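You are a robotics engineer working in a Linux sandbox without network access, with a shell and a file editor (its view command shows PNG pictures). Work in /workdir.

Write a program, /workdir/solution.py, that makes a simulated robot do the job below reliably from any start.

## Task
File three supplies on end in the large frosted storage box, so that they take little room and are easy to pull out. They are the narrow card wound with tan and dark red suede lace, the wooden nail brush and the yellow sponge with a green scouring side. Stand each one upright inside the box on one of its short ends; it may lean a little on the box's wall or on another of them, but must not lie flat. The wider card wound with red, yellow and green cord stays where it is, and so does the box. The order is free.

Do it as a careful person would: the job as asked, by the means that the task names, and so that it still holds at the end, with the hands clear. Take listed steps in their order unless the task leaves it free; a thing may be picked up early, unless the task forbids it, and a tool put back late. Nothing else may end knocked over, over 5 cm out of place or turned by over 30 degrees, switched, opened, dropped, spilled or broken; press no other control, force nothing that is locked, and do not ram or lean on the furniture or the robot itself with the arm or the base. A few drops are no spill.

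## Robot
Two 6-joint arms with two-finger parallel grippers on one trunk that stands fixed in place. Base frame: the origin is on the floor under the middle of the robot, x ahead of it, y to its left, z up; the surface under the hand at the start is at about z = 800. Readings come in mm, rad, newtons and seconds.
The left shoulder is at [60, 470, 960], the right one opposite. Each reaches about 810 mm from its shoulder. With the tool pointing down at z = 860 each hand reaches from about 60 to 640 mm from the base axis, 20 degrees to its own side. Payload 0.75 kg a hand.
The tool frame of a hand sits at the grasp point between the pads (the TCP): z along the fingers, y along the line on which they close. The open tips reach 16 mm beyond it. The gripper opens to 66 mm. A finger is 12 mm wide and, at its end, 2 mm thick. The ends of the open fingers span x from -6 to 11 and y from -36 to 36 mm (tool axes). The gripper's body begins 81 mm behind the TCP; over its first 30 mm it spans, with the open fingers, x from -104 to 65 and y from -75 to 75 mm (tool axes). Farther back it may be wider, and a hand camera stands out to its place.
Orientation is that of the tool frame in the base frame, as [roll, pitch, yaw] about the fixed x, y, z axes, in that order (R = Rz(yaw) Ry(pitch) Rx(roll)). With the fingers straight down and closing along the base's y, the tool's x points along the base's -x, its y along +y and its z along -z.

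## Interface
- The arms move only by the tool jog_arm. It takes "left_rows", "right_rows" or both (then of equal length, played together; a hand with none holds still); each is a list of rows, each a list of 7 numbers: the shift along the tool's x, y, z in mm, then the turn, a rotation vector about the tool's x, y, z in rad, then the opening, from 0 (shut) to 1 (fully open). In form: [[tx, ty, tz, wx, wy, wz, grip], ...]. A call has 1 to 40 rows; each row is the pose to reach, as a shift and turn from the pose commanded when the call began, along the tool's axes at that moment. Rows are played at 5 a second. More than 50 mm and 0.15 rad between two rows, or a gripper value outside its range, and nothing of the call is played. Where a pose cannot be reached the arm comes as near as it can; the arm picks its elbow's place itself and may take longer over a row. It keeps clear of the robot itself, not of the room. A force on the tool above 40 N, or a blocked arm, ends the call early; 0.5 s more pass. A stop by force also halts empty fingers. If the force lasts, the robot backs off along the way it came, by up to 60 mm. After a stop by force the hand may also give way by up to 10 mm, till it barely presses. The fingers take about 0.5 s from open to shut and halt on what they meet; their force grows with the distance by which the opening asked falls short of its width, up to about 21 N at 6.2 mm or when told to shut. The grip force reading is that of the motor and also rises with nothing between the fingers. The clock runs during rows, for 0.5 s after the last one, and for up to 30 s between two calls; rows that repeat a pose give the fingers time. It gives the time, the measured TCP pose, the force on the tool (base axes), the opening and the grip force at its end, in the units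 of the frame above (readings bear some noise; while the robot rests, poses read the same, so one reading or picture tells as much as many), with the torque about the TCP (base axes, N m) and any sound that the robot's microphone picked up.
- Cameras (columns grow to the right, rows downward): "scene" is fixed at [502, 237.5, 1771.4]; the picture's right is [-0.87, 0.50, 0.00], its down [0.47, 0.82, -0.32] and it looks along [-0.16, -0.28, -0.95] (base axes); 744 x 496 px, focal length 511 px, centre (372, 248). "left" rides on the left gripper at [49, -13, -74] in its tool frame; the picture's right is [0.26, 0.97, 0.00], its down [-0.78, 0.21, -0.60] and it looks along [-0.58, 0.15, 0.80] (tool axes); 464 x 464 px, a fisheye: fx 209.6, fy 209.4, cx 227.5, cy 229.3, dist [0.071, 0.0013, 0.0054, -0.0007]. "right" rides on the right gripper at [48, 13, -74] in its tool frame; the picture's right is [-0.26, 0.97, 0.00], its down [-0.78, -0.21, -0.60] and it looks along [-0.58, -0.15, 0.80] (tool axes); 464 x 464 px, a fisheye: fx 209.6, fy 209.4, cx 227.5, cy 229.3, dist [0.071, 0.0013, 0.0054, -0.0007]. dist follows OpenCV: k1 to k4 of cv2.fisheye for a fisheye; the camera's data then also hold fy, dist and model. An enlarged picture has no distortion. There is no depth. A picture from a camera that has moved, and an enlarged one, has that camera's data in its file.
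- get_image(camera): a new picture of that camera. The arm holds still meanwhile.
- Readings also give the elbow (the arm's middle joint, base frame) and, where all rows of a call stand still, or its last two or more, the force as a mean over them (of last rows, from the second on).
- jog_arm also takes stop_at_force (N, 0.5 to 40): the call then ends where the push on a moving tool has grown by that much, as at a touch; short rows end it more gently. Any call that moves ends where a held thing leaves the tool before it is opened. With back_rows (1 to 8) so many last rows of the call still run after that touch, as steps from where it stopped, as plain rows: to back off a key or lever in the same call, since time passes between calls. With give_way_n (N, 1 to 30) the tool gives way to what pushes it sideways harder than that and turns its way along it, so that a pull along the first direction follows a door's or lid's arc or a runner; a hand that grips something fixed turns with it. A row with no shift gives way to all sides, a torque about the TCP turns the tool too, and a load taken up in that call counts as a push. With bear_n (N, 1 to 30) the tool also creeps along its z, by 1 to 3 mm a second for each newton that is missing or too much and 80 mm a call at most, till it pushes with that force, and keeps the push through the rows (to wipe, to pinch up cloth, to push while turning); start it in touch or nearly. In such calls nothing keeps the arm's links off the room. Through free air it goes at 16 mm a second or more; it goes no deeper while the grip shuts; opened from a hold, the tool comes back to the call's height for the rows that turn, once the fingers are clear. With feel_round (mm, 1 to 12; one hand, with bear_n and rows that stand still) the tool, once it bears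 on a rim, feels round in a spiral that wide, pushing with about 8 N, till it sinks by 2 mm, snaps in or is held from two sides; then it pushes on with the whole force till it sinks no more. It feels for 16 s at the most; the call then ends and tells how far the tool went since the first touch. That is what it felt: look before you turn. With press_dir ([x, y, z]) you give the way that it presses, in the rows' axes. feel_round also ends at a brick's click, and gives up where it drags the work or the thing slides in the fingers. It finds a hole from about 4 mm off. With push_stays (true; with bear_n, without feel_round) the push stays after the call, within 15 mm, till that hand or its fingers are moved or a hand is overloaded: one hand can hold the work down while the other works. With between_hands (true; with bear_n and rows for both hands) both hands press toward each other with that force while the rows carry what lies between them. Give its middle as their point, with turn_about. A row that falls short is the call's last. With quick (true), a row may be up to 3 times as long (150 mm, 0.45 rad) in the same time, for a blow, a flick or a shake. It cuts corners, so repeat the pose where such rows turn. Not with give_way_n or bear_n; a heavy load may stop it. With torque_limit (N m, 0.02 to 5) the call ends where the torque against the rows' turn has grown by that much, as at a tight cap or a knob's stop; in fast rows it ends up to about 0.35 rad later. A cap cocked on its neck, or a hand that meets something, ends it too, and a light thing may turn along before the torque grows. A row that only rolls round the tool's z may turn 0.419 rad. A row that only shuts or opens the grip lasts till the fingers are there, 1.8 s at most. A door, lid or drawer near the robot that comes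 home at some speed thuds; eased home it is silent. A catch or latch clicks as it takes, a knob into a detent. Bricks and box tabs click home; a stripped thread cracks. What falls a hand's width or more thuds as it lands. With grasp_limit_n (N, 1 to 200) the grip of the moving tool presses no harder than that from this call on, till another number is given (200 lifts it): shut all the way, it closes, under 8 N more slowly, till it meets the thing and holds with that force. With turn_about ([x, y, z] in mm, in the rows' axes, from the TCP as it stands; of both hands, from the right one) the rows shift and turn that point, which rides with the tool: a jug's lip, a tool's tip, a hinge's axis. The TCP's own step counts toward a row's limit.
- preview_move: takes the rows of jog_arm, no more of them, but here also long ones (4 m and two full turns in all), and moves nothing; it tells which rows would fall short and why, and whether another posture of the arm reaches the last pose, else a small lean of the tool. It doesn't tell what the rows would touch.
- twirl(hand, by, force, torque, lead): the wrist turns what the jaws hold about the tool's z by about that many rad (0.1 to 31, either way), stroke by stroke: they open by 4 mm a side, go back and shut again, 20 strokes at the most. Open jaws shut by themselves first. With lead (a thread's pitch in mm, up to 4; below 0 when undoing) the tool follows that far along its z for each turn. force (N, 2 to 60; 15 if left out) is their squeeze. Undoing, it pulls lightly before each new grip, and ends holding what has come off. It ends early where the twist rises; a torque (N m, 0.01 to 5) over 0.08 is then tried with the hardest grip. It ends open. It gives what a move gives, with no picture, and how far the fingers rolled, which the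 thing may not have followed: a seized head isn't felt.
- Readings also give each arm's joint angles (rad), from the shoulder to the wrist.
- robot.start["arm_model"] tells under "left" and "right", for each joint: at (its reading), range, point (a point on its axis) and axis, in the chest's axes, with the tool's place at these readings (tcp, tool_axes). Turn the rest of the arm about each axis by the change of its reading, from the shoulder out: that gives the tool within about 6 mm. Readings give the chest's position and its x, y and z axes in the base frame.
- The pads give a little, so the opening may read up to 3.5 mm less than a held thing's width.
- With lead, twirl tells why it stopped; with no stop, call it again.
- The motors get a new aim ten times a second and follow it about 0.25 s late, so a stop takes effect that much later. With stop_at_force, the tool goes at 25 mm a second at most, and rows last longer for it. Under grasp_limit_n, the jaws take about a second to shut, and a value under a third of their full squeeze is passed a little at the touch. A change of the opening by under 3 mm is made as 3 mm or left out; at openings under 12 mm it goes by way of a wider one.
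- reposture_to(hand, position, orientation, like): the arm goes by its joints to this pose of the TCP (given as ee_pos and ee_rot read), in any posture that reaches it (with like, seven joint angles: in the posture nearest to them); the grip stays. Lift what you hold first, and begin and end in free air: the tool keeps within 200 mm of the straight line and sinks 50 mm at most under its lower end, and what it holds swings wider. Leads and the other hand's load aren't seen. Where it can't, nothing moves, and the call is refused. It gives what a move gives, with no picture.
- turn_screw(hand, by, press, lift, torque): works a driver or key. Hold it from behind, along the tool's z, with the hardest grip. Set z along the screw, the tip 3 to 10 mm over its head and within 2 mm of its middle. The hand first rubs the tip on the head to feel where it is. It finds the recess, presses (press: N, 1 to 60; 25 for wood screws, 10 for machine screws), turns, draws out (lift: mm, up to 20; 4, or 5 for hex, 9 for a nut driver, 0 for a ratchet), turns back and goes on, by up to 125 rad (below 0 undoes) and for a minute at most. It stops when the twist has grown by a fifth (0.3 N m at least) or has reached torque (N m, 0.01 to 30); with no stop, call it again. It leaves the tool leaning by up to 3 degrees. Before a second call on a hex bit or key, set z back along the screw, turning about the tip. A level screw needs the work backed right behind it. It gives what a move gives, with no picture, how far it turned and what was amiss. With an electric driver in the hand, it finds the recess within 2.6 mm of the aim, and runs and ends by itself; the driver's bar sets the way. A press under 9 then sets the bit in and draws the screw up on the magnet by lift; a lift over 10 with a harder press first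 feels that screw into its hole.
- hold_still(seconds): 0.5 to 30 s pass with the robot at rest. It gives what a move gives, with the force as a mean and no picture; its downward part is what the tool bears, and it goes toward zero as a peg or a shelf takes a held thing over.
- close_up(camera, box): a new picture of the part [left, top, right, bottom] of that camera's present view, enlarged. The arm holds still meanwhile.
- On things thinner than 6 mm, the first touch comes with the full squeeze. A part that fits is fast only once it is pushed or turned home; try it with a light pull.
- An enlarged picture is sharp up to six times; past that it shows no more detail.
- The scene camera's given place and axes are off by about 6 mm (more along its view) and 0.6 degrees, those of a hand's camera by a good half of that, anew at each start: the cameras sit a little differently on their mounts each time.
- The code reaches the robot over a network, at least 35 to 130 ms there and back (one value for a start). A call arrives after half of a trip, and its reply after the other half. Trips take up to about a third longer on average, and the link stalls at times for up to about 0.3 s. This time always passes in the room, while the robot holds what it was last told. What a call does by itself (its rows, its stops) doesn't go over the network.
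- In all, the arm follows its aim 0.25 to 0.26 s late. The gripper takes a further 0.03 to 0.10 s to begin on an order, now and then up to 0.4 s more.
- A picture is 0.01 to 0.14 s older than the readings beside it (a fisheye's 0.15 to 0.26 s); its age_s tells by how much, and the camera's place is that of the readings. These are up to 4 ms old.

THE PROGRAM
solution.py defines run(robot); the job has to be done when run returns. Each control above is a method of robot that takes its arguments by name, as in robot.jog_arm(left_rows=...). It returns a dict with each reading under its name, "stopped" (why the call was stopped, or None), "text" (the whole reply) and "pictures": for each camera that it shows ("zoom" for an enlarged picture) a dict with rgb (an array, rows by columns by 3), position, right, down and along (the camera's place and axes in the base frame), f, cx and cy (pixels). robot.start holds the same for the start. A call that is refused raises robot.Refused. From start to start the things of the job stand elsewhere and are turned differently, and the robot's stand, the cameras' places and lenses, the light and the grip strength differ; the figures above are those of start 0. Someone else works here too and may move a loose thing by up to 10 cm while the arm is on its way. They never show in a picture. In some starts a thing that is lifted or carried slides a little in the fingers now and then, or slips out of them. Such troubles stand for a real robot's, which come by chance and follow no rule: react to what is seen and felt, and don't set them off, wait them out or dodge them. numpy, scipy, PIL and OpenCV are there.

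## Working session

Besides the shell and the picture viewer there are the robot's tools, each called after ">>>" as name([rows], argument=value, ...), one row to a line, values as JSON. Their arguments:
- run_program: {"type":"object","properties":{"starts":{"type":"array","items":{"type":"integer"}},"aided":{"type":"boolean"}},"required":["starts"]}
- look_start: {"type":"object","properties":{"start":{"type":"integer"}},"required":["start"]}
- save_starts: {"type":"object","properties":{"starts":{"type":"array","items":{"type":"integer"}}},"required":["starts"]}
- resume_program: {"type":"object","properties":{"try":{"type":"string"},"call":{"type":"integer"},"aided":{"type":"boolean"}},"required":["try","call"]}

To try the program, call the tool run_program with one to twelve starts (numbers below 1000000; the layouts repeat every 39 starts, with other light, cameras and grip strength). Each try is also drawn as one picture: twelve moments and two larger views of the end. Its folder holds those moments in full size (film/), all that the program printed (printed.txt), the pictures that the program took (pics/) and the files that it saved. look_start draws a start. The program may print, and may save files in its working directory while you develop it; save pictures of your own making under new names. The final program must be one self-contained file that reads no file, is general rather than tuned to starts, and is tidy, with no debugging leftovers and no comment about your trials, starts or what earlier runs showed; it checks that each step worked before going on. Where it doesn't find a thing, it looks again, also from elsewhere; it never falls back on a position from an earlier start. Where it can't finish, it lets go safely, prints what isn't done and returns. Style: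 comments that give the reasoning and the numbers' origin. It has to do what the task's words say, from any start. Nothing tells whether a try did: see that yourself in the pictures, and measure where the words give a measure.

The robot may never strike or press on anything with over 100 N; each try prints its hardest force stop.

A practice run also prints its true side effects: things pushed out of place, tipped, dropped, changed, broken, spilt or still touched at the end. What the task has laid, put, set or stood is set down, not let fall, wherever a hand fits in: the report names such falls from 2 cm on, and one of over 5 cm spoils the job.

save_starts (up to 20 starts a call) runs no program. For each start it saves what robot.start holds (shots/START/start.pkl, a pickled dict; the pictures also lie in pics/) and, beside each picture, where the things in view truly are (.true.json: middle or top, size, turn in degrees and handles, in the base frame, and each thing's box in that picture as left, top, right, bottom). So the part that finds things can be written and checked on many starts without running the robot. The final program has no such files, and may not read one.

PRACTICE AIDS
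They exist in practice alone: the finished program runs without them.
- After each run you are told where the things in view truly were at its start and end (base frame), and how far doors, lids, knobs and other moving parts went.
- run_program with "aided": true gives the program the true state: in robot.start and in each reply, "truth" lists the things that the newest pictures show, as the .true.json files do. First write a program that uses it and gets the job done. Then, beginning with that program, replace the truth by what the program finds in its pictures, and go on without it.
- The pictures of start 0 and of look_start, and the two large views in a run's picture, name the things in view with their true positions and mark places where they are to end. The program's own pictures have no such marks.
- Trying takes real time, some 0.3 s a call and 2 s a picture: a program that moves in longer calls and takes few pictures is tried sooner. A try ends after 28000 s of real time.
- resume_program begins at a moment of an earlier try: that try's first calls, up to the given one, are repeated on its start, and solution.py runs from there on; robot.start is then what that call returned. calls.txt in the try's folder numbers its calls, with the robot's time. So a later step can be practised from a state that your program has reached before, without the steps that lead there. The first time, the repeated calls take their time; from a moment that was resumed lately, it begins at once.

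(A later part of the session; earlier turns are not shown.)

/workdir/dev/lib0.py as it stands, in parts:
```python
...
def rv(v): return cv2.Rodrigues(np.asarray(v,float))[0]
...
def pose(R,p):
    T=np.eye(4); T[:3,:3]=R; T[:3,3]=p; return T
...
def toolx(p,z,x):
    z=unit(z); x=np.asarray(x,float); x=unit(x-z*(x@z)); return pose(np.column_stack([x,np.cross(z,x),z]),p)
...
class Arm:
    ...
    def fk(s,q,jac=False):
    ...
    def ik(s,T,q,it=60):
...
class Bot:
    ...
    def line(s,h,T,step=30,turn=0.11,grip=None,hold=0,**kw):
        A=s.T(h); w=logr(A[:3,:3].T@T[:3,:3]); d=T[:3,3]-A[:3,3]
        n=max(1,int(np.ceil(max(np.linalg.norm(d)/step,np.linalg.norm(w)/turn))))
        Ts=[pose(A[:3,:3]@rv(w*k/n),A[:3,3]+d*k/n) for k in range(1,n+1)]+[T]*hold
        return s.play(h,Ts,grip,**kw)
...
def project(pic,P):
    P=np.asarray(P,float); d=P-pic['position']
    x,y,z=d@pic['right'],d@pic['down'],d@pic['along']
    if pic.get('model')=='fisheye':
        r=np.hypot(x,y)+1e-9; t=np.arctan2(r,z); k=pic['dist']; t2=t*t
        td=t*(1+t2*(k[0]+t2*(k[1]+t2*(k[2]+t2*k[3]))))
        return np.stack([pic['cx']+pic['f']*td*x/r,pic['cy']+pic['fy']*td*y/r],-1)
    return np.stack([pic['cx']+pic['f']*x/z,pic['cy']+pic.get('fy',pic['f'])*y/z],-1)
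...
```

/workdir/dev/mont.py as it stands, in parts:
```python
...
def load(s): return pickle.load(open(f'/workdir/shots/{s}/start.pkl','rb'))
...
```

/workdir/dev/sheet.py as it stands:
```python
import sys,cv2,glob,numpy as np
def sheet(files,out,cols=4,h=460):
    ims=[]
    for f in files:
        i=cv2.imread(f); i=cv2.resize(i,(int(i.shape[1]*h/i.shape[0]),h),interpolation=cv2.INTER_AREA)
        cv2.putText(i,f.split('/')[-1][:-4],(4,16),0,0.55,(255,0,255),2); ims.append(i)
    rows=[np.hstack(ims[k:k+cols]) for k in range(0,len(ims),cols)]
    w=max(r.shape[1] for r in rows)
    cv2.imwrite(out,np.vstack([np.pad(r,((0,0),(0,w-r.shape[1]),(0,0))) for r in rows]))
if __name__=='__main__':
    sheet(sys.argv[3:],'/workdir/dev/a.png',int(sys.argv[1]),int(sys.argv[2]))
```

View /workdir/dev/a.png

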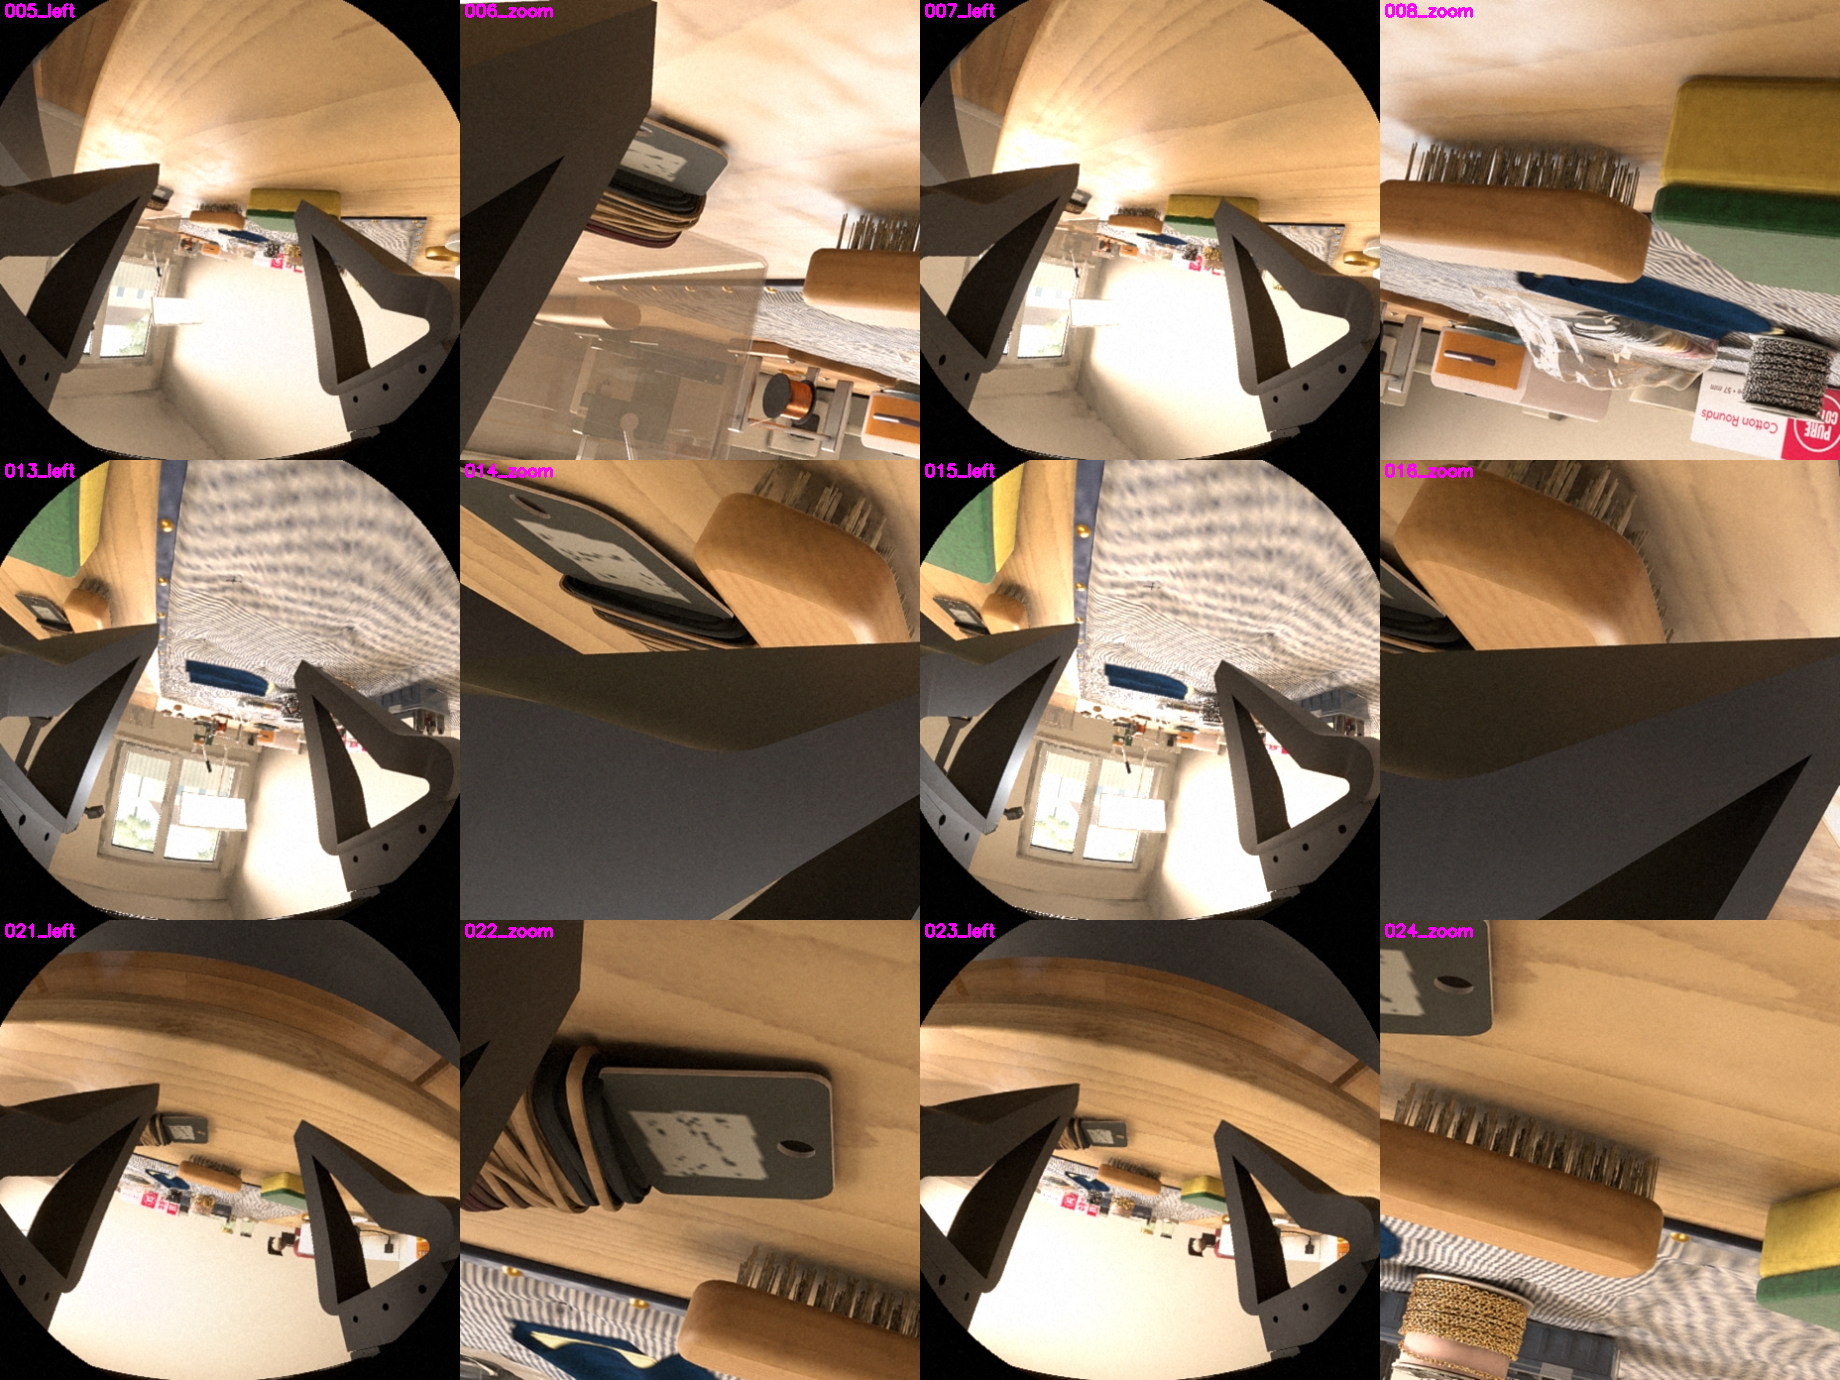

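```bash
cd /workdir; python3 dev/sheet.py 4 460 $(ls runs/004_start0/pics/*.png | grep -v 000_ | tail -7)
```

```text
(no output)
```

View /workdir/dev/a.png

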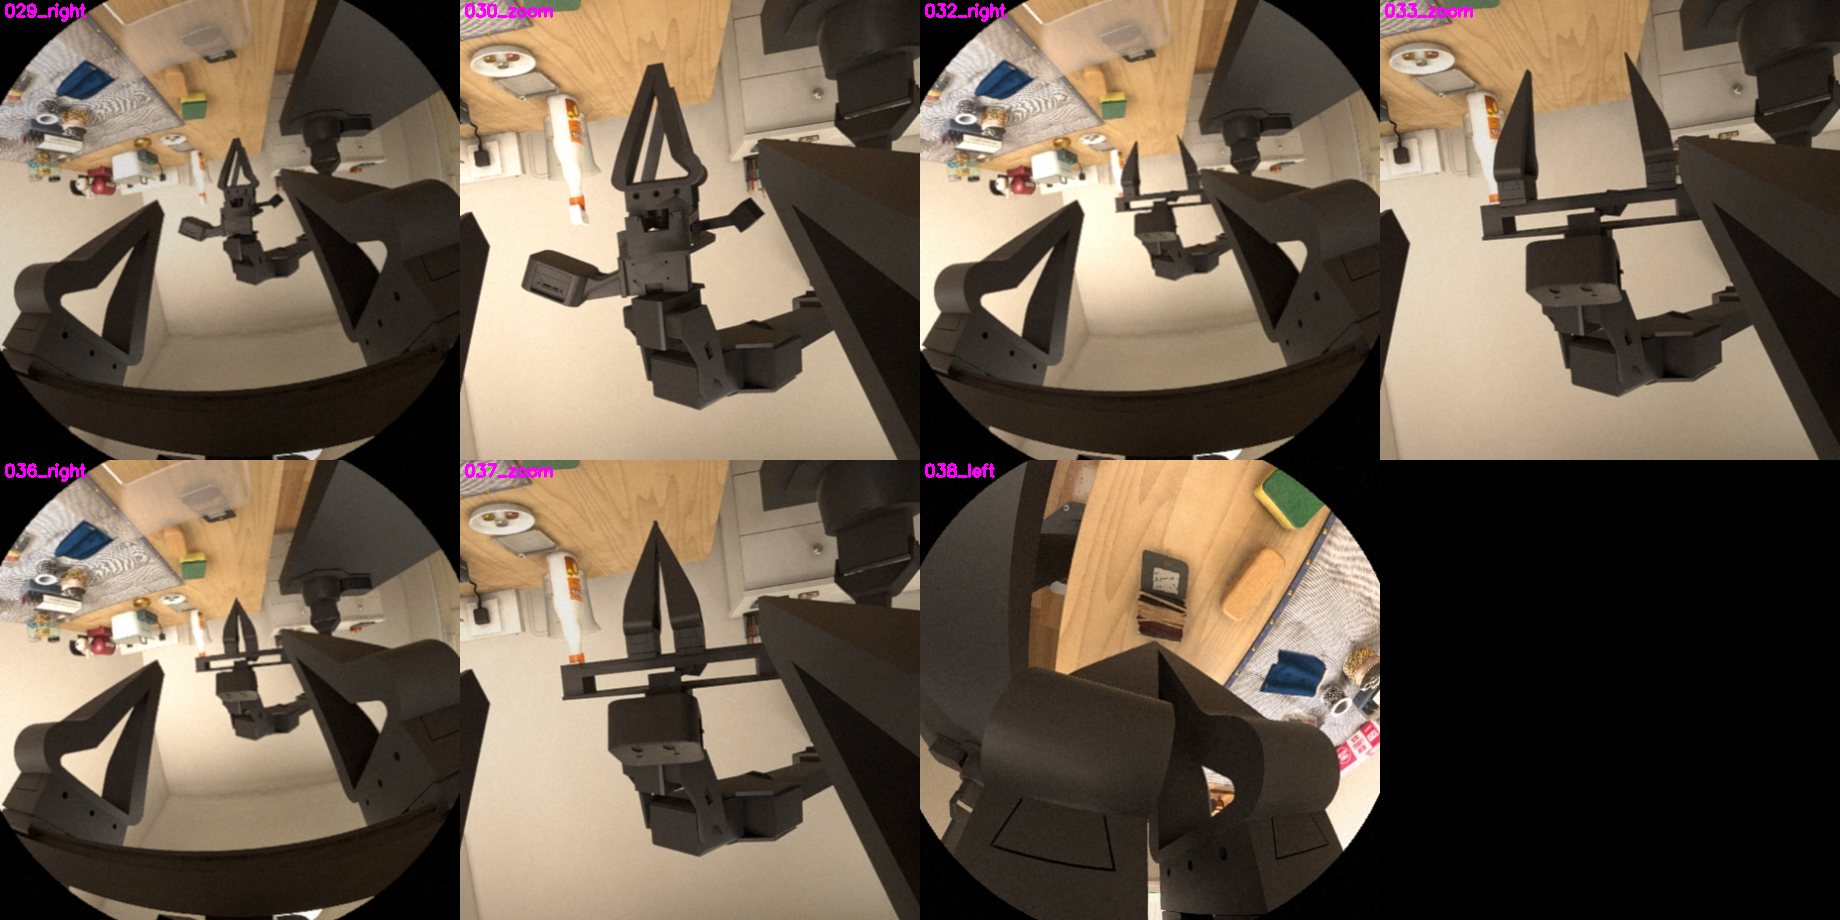

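View /workdir/runs/004_start0/film.png

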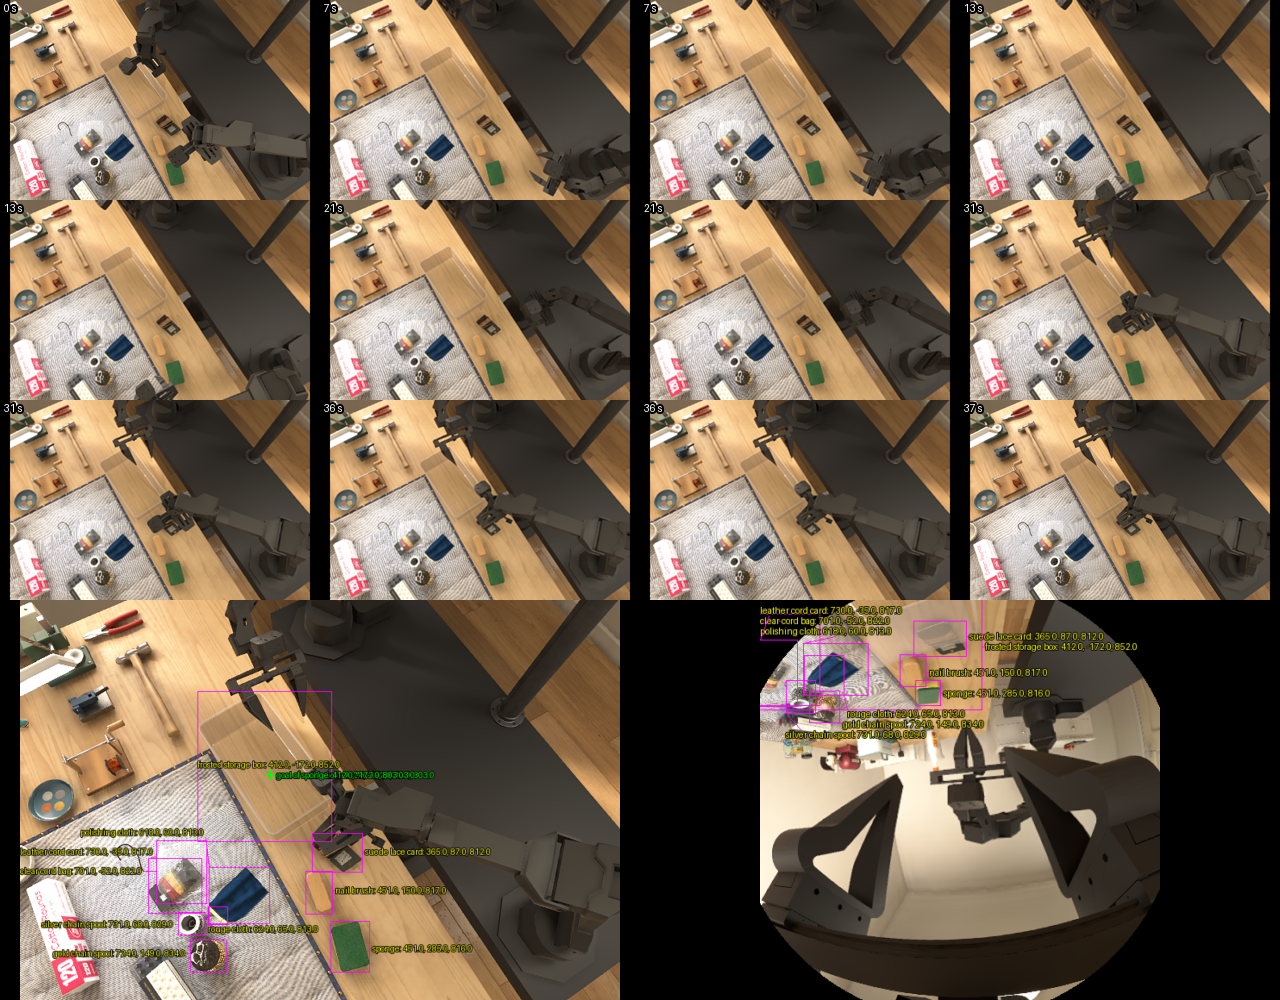

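```bash
cd /workdir; cat > dev/util.py <<'E'
import json, cv2, numpy as np, pickle, sys
sys.path.insert(0,'/workdir/dev')
def loadpic(f):
    f=f[:-4] if f.endswith('.png') else f
    p=json.load(open(f+'.json'))
    for k in ('position','right','down','along','dist'):
        if k in p: p[k]=np.array(p[k])
    p['rgb']=cv2.imread(f+'.png')[...,::-1].copy(); return p
def save(im,f='/workdir/dev/a.png'): cv2.imwrite(f,np.ascontiguousarray(im[...,::-1]) if im.ndim==3 else im)
def start(s): return pickle.load(open(f'/workdir/shots/{s}/start.pkl','rb'))
def truth(s):
    T={}
    for c in ['scene','left','right']:
        for t in json.load(open(f'/workdir/shots/{s}/pics/000_{c}.true.json'))['things']:
            if 'top' in t: continue
            T.setdefault(t['name'],t)
    return T
def grid(ims,cols):
    h=max(i.shape[0] for i in ims); w=max(i.shape[1] for i in ims)
    ims=[np.pad(i,((0,h-i.shape[0]),(0,w-i.shape[1]),(0,0))) for i in ims]
    while len(ims)%cols: ims.append(ims[0]*0)
    return np.vstack([np.hstack(ims[k:k+cols]) for k in range(0,len(ims),cols)])
E
cat > dev/t1.py <<'E'
from util import *; from lib0 import *
def rect(p,c,yaw,z,hw,hh,s):
    a=np.radians(yaw); ex=np.array([np.cos(a),np.sin(a),0]); ey=np.array([-np.sin(a),np.cos(a),0])
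    u,v=np.meshgrid(np.arange(-hw*s,hw*s)/s,np.arange(-hh*s,hh*s)/s)
    P=np.array([c[0],c[1],z])+u[...,None]*ex-v[...,None]*ey
    m=project(p,P).astype(np.float32); im=cv2.remap(p['rgb'],m,None,cv2.INTER_LINEAR)
    for k in range(-hw,hw+1,10): cv2.line(im,((k+hw)*s,0),((k+hw)*s,2*hh*s),(0,255,255) if k else (255,0,0),1)
    for k in range(-hh,hh+1,10): cv2.line(im,(0,(k+hh)*s),(2*hw*s,(k+hh)*s),(0,255,255) if k else (255,0,0),1)
    return im
R='/workdir/runs/003_start0/pics/'
save(grid([rect(loadpic(R+'001_zoom'),[365,87],13,810,50,70,6),rect(loadpic(R+'002_zoom'),[451,150],-10,832,50,70,6),rect(loadpic(R+'003_zoom'),[451,285],-16,832,50,70,6)],3))
E
cd dev; python3 t1.py
```

```text
(no output)
```

View /workdir/dev/a.png

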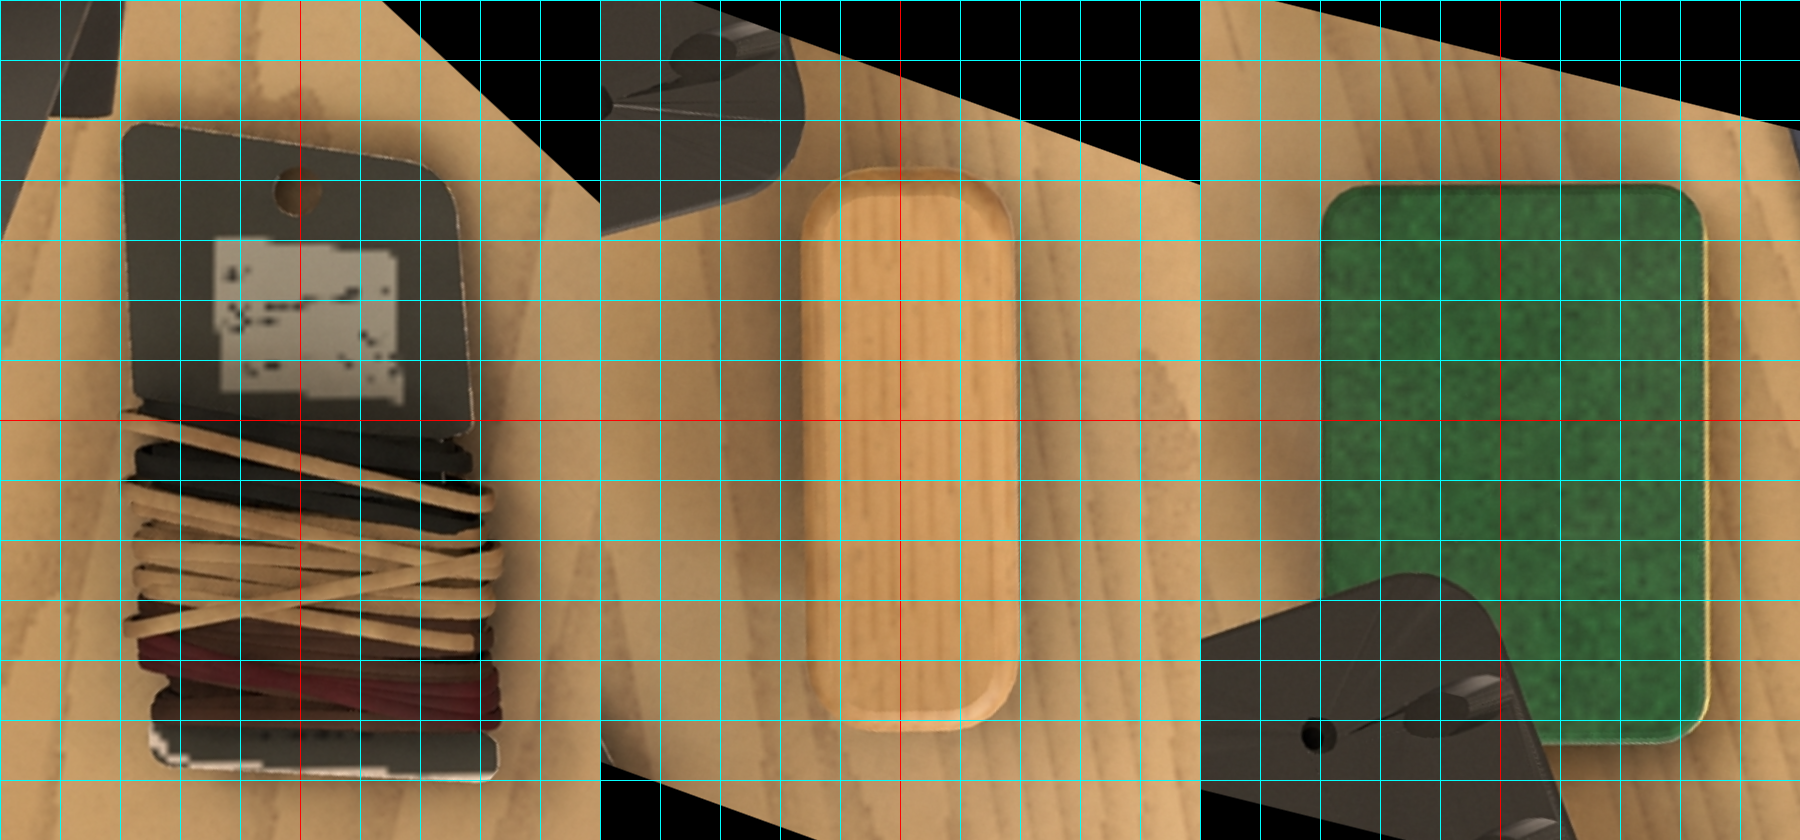

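```bash
cd /workdir/dev; cat > t2.py <<'E'
from util import *; from lib0 import *
from scipy.optimize import least_squares
import itertools
def corners(t):
    a=np.radians(t['yaw']); R=rv([0,0,a])
    return np.array([t['centre']+R@(np.array(s)*t['size']/2) for s in itertools.product([-1,1],repeat=3)])
def moved(p,x):
    R=rv(x[:3]); q=dict(p); q['position']=p['position']+x[3:]
    for k in ('right','down','along'): q[k]=R@p[k]
    return q
for s in range(0,39,2):
  d=start(s); o=f'{s:2d}'
  for c in ('scene','left','right'):
    p=d['pictures'][c]; th=[t for t in json.load(open(f'../shots/{s}/pics/000_{c}.true.json'))['things'] if 'size' in t and 'centre' in t and 'box' in t and t.get('tilt')==0 and t['name'] in ('suede lace card','nail brush','frosted storage box','ring dish','gold chain spool','silver chain spool','silver display tray','brass bangle')]
    H,W=p['rgb'].shape[:2]
    def res(x):
        q=moved(p,x); r=[]
        for t in th:
            m=project(q,corners(t)); b=np.r_[m.min(0),m.max(0)]; tb=np.array(t['box'],float)
            ok=np.r_[tb[:2]>0,tb[2]<W-1,tb[3]<H-1]
            r+=list((b-tb)*ok)
        return np.r_[r,x[3:]/5,x[:3]/0.1]
    f=least_squares(res,np.zeros(6),loss='soft_l1')
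    tcp=''
    if c!='scene':
        e=np.array(d[c+'_ee_pos']); tcp=np.round(rv(f.x[:3])@(e-p['position'])+p['position']+f.x[3:]-e)
    o+=f" | {c[0]} n{len(th)} r{np.round(np.degrees(f.x[:3]),1)} t{np.round(f.x[3:])} tcp{tcp} {np.std(f.fun):.1f}"
  print(o)
E
python3 t2.py
cat > e2.py <<'E'
def run(robot):
    b=Bot(robot); log=[]
    for h,P in (('left',[380,250,900]),('right',[380,-200,1000])):
        T=toolx(P,[0,0,-1],[-1,0,0])
        b.last=robot.reposture_to(hand=h,position=P,orientation=list(Rot.from_matrix(T[:3,:3]).as_euler('xyz')))
        cmd=T.copy()
        def step(d,w=(0,0,0),n=1,hold=0):
            nonlocal cmd
            R=cmd[:3,:3]; rows=[[*map(float,R.T@np.array(d)*k/n),*map(float,R.T@np.array(w)*k/n),1] for k in list(range(1,n+1))+[n]*hold]
            b.last=robot.jog_arm(**{h+'_rows':rows}); cmd=pose(rv(w)@R,cmd[:3,3]+d)
            qc,_=b.arm[h].ik(cmd,b.q(h)); A=b.T(h)
            print(h[0],d,w,'e',np.round(A[:3,3]-cmd[:3,3],1),'dq',np.round((b.q(h)-qc)*1000).astype(int),'q',np.round(b.q(h)*1000).astype(int),'fk',np.round(b.arm[h].fk(b.q(h))[:3,3]-A[:3,3],1),b.last[h+'_force'])
        step([0,0,0]); step([0,0,0],hold=10)
        for d in ([0,0,-2],)*5+([0,0,2],)*8+([2,0,0],)*4+([-2,0,0],)*5+([0,2,0],)*3+([0,-2,0],)*4: step(d)
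        step([0,0,-30],n=3); step([0,0,0],hold=5); step([0,0,30],n=3); step([0,0,0],hold=5)
        step([0,0,0],[0,0,0.3],n=3);step([0,0,0],[0,0,-0.3],n=3);step([0,0,0],[0.3,0,0],n=3);step([0,0,0],[-0.3,0,0],n=3)
        if h=='right': break
E
cat lib0.py e2.py > ../solution.py
```

```text
 0 | s n3 r[ 0.5 -0.1 -0.2] t[ 0.  1. 25.] tcp 2.8 | l n3 r[-2.3  3.9 17.5] t[ -0. -36.   5.] tcp[-11. -26.   2.] 7.8 | r n3 r[3.9 3.2 5.1] t[-3. -5. 14.] tcp[-7.  4. 11.] 4.6
 2 | s n7 r[ 0.2 -0.4  0.7] t[-1. -5. 11.] tcp 11.7 | l n7 r[-1.5 -0.4 -0.1] t[-1.  6.  3.] tcp[-1.  4.  3.] 7.3 | r n5 r[ 0.7 -0.7  1.8] t[-4. -4. -0.] tcp[-2. -2.  0.] 2.9
 4 | s n6 r[ 1.1 -0.  -0.7] t[ 0. -2.  3.] tcp 7.2 | l n5 r[ 2.5  0.6 -0.3] t[  1. -20.  15.] tcp[  1. -17.  15.] 6.5 | r n2 r[ 2.3  6.4 -2. ] t[ 0.  0. -0.] tcp[-9.  2. -5.] 9.8
 6 | s n3 r[ 0.4 -0.2  0.1] t[0. 1. 4.] tcp 1.9 | l n3 r[-2.8 -1.4 11.1] t[-4. -0. 19.] tcp[-5.  5. 19.] 5.1 | r n3 r[ 2.3  1.9 -2.2] t[-0. -1.  3.] tcp[-3.  1.  1.] 5.4
 8 | s n4 r[ 0.7  0.4 -0.8] t[-1. -5. 10.] tcp 6.9 | l n4 r[-1.4 -0.9  1.1] t[ -7.   5. -13.] tcp[ -6.   4. -13.] 6.3 | r n3 r[-2.2 -1.2 -1.8] t[ 0. -1. -2.] tcp[ 1. -5. -0.] 3.1
10 | s n5 r[-0.1 -0.7 -0.3] t[-1. -1.  2.] tcp 3.8 | l n5 r[ 0.6  2.7 -1.9] t[ 3.  1. 11.] tcp[-1.  1.  9.] 10.2 | r n4 r[ 3.6  0.4 -3.5] t[ -2. -19.   3.] tcp[ -3. -17.   2.] 9.8
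12 | s n3 r[ 0.2  0.4 -1.1] t[ 0. -1.  2.] tcp 3.3 | l n3 r[ 2.3 -1.4 -0.6] t[-4.  8.  2.] tcp[-2. 10.  4.] 4.4 | r n0 r[0. 0. 0.] t[0. 0. 0.] tcp[0. 0. 0.] 0.0
14 | s n3 r[ 0.4 -0.3  0. ] t[-0.  1.  3.] tcp 2.3 | l n3 r[ 2.4 -1.3  1.2] t[-2. -1. -5.] tcp[-0.  3. -3.] 9.0 | r n3 r[ 0.8  0.5 -0.3] t[ 9. -0.  3.] tcp[8. 1. 2.] 7.2
16 | s n6 r[ 0.1 -0.7 -0.2] t[-2. -2.  8.] tcp 12.2 | l n7 r[-2.6 -1.4 -0.6] t[-13.  -1.  -9.] tcp[-11.  -5.  -9.] 10.2 | r n4 r[-1.9 -0.1 -1.7] t[2. 0. 9.] tcp[ 2. -4. 10.] 11.7
18 | s n8 r[-0.6  0.7 -0. ] t[ 3.  3. -3.] tcp 2.9 | l n8 r[ 3.1 -0.2 -5.2] t[-1. -3. 13.] tcp[ 0. -3. 14.] 16.2 | r n5 r[ 3.4  4.6 -1.6] t[-4. -1.  0.] tcp[-11.   3.  -4.] 7.2
20 | s n7 r[-0.4 -1.3  0.5] t[-6.  1.  7.] tcp 6.8 | l n7 r[ 1.1 -0.9 -0.3] t[-7. -7.  8.] tcp[-5. -6.  9.] 10.6 | r n4 r[-2.   1.1  2.3] t[-3. -5. -1.] tcp[-4. -6. -2.] 16.3
22 | s n3 r[ 0.3 -0.2  0.9] t[-0. -1. -5.] tcp 4.0 | l n4 r[ 4.4 -2.7  3.1] t[-4. -7. -8.] tcp[-2.  1. -5.] 8.4 | r n3 r[-1.6 -1.  -2. ] t[-0. -7. -1.] tcp[  1. -11.   0.] 3.1
24 | s n4 r[ 0.6  0.2 -0.8] t[ 1.  2. -2.] tcp 5.1 | l n5 r[-0.3 -0.   4.4] t[-0. 11.  7.] tcp[-1. 15.  7.] 7.1 | r n4 r[ 0.6  1.1 -2.3] t[-7.  2.  6.] tcp[-9.  1.  4.] 3.3
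26 | s n5 r[-0.4  0.1 -0.7] t[ 1. -3. -4.] tcp 2.8 | l n6 r[2.3 0.4 0.9] t[-17. -13.   3.] tcp[-18.  -9.   3.] 20.4 | r n4 r[-0.8 -2.3 -0.4] t[ 1. -0.  3.] tcp[ 3. -1.  5.] 4.0
28 | s n5 r[ 0.2 -0.1  0.5] t[-1. -5.  1.] tcp 4.8 | l n5 r[-0.1  1.7 -1. ] t[1. 6. 5.] tcp[-1.  5.  4.] 7.8 | r n4 r[-1.5 -1.4  0. ] t[-1.  9. -9.] tcp[ 1.  8. -7.] 5.0
30 | s n7 r[0.3 0.  0.1] t[-2.  1.  8.] tcp 3.8 | l n6 r[ 2.5 -2.5 -0.8] t[-16.  -6. -20.] tcp[-12.  -3. -17.] 8.2 | r n3 r[6.6 4.3 0.7] t[ 27. -38.  -3.] tcp[ 21. -29.  -8.] 3.0
32 | s n3 r[ 0.8  0.6 -0.8] t[ 1. -1. -3.] tcp 2.0 | l n3 r[ 0.7 -1.3 -3.1] t[-6. -1. 11.] tcp[-4. -2. 12.] 5.8 | r n3 r[4.7 2.9 2.2] t[  2. -15. -20.] tcp[ -1.  -7. -23.] 11.7
34 | s n4 r[-0.3  0.7  0.5] t[-1.  1. -8.] tcp 2.9 | l n5 r[-1.2 -2.9 -2.2] t[-2. 37.  1.] tcp[ 2. 33.  3.] 5.0 | r n4 r[ 2.2  1.1 -3.8] t[-10.  -3.  -6.] tcp[-13.  -3.  -7.] 12.1
36 | s n7 r[ 0.3  0.3 -0.3] t[-14.   1.  12.] tcp 4.1 | l n5 r[-1.6  1.1  0. ] t[-4.  6. 10.] tcp[-6.  4.  9.] 6.7 | r n4 r[-0.9  8.  -5.5] t[-2. 12. 67.] tcp[-14.   7.  61.] 8.4
38 | s n7 r[-0.   0.9 -0.9] t[-4. -1. -4.] tcp 6.4 | l n6 r[ 7.7 -5.3 -2.4] t[-38. -21. -21.] tcp[-31. -14. -14.] 8.8 | r n3 r[ 3.8 -0.4 -1.1] t[  9. -17. -19.] tcp[ 10. -13. -19.] 11.6
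```

>>> run_program(starts=[0])

```text
start 0: the program ran to its end; ended at 75 s after 80 calls; force stops 0; side effects: none; picture: runs/005_start0/film.png
truly, at the start (base frame, mm): suede lace card middle [365.0, 87.0, 812.0], turned 13.0 degrees; frosted storage box top [412.0, -172.0, 803.0], turned 95.0 degrees; nail brush middle [451.0, 150.0, 817.0], turned -100.0 degrees; sponge middle [451.0, 285.0, 816.0]; frosted storage box middle [412.0, -172.0, 852.0], turned 95.0 degrees; polishing cloth middle [618.0, 60.0, 813.0], its own corners [[680.0, 45.0, 811.0], [662.0, 106.0, 815.0], [549.0, 93.0, 811.0], [571.0, 11.0, 811.0]], 46% lying open; rouge cloth middle [624.0, 65.0, 813.0], its own corners [[689.0, 52.0, 813.0], [670.0, 106.0, 813.0], [561.0, 77.0, 814.0], [575.0, 22.0, 813.0]], 100% lying open; clear cord bag middle [701.0, -52.0, 822.0]
truly, at the end (base frame, mm): suede lace card middle [365.0, 87.0, 812.0], turned 13.0 degrees; frosted storage box top [412.0, -172.0, 803.0], turned 95.0 degrees; nail brush middle [451.0, 150.0, 817.0], turned -100.0 degrees; sponge middle [451.0, 285.0, 816.0]; frosted storage box middle [412.0, -172.0, 852.0], turned 95.0 degrees; polishing cloth middle [618.0, 60.0, 813.0], its own corners [[680.0, 45.0, 811.0], [662.0, 106.0, 815.0], [549.0, 93.0, 811.0], [571.0, 11.0, 811.0]], 46% lying open; rouge cloth middle [624.0, 65.0, 813.0], its own corners [[689.0, 52.0, 813.0], [670.0, 106.0, 813.0], [561.0, 77.0, 814.0], [575.0, 22.0, 813.0]], 100% lying open; copper ring middle [572.0, 495.0, 807.0], turned -90.0 degrees; gold ring middle [606.0, 486.0, 807.0], turned -90.0 degrees; ring dish middle [590.0, 500.0, 808.0], turned -90.0 degrees; silver ring middle [598.0, 518.0, 807.0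], turned -90.0 degrees; gold chain spool middle [724.0, 149.0, 834.0], turned -90.0 degrees; clear cord bag middle [701.0, -52.0, 822.0]; brass bangle middle [700.0, 465.0, 808.0], turned -90.0 degrees; silver chain spool middle [731.0, 68.0, 829.0], turned -90.0 degrees; coil winder crank middle [703.0, -420.0, 903.0], turned to 0.0 degrees (shut 0.0, open 360.0)
truly, parts that move: coil winder crank turns from 0 (shut) to 360 (open) degrees: 0 at the start, 0 to 0 on the way, 0 at the end; copper wire reel turns from 0 (shut) to 360 (open) degrees: 0 at the start, 0 to 0 on the way, 0 at the end
, 0] (0, 0, 0) e [  2.3   0.1 -12.3] dq [-2 33 -5 -1  3 -1] q [ 695  248 1466    0 1459  695] fk [-0.3  0.1  0. ] [13.0, 9.7, 4.0]
r [-2, 0, 0] (0, 0, 0) e [  1.7  -0.7 -15.3] dq [-4 37  0 -1  5 -1] q [ 696  248 1477    0 1459  698] fk [-0.1 -0.5 -0.2] [16.3, 12.4, 4.5]
r [-2, 0, 0] (0, 0, 0) e [  1.7  -0.7 -16.5] dq [-4 40 -1 -1  5  0] q [ 700  246 1484    0 1457  702] fk [-0.2 -0.1 -0.2] [17.5, 11.8, 3.4]
r [0, 2, 0] (0, 0, 0) e [  0.8  -1.8 -16.4] dq [-4 36  6 -1  3 -1] q [ 703  246 1484    0 1457  705] fk [-0.1 -0.  -0.3] [8.3, 6.0, -0.9]
r [0, 2, 0] (0, 0, 0) e [ -0.5  -2.3 -16.1] dq [-4 32 12 -1  2 -1] q [ 707  246 1484    0 1457  709] fk [ 0.1 -0.3 -0.6] [2.4, 1.7, -3.4]
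r [0, 2, 0] (0, 0, 0) e [ -0.7  -1.9 -15. ] dq [-2 27 12 -1  0 -1] q [ 712  246 1478    0 1457  712] fk [ 0.1 -0.1  0.1] [-5.4, -5.9, -7.5]
r [0, -2, 0] (0, 0, 0) e [ -0.7   0.2 -14.7] dq [ 1 32  6 -1  2  4] q [ 712  246 1478    0 1457  714] fk [ 0.1 -0.2 -0.2] [3.7, 3.9, -1.4]
r [0, -2, 0] (0, 0, 0) e [ -0.2   1.6 -14.7] dq [ 3 34  0 -1  3  4] q [ 710  244 1478    0 1457  710] fk [ 0.1 -0.3  0.6] [10.1, 12.0, 2.6]
r [0, -2, 0] (0, 0, 0) e [  0.3   2.  -15.1] dq [ 3 38 -3 -1  5  5] q [ 707  244 1482    0 1457  707] fk [-0.4 -0.3 -0.2] [14.9, 13.3, 4.0]
r [0, -2, 0] (0, 0, 0) e [  0.1   1.6 -16.2] dq [ 3 42 -4 -1  7  4] q [ 703  243 1487    0 1457  703] fk [-0.1  0.  -0.1] [15.5, 14.4, 3.4]
r [0, 0, -30] (0, 0, 0) e [-0.9  0.9 -8.5] dq [ 3 25 -7  0 10  4] q [ 703  243 1562    0 1365  703] fk [0.2 0.1 0. ] [9.0, 9.5, 4.7]
r [0, 0, 0] (0, 0, 0) e [-1.   0.7 -9. ] dq [ 3 23 -3  0  7  4] q [ 703  241 1566    0 1363  703] fk [-0.3 -0.2  0.2] [8.6, 7.3, 3.4]
r [0, 0, 30] (0, 0, 0) e [ -2.   -0.3 -21.8] dq [ 3 40 17 -1 -3  4] q [ 703  241 1508    0 1447  703] fk [-0.5 -0.2  0.2] [-1.4, 0.6, -9.0]
r [0, 0, 0] (0, 0, 0) e [ -1.7  -0.4 -20.4] dq [ 2 40 13 -1 -1  4] q [ 702  241 1504    0 1449  703] fk [-0. -0.  0.] [-1.4, 0.2, -9.2]
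r [0, 0, 0] [0, 0, 0.3] e [ -1.3  -0.3 -18.4] dq [ 2 36 12 -2  0  9] q [ 702  237 1503   -2 1450  408] fk [-0.3 -0.4 -0. ] [-2.1, -0.5, -8.4]
r [0, 0, 0] [0, 0, -0.3] e [ -1.1  -0.2 -18. ] dq [ 2 36 10 -3  0 -4] q [ 702  237 1501   -2 1450  695] fk [-0.1 -0.2  0.1] [6.1, 6.1, -2.8]
r [0, 0, 0] [0.3, 0, 0] e [  0.5   0.5 -14.7] dq [ 4 36 -2 -9  7  6] q [ 585  126 1669  257 1232  515] fk [-0.4 -0.3 -0.3] [14.1, 9.8, 3.7]
r [0, 0, 0] [-0.3, 0, 0] e [-1.  -2.3 -5.3] dq [ -5   0  19   4 -10  -6] q [ 695  201 1510    5 1440  693] fk [-0.3 -0.2 -0.3] [-13.0, -11.4, -6.3]
```

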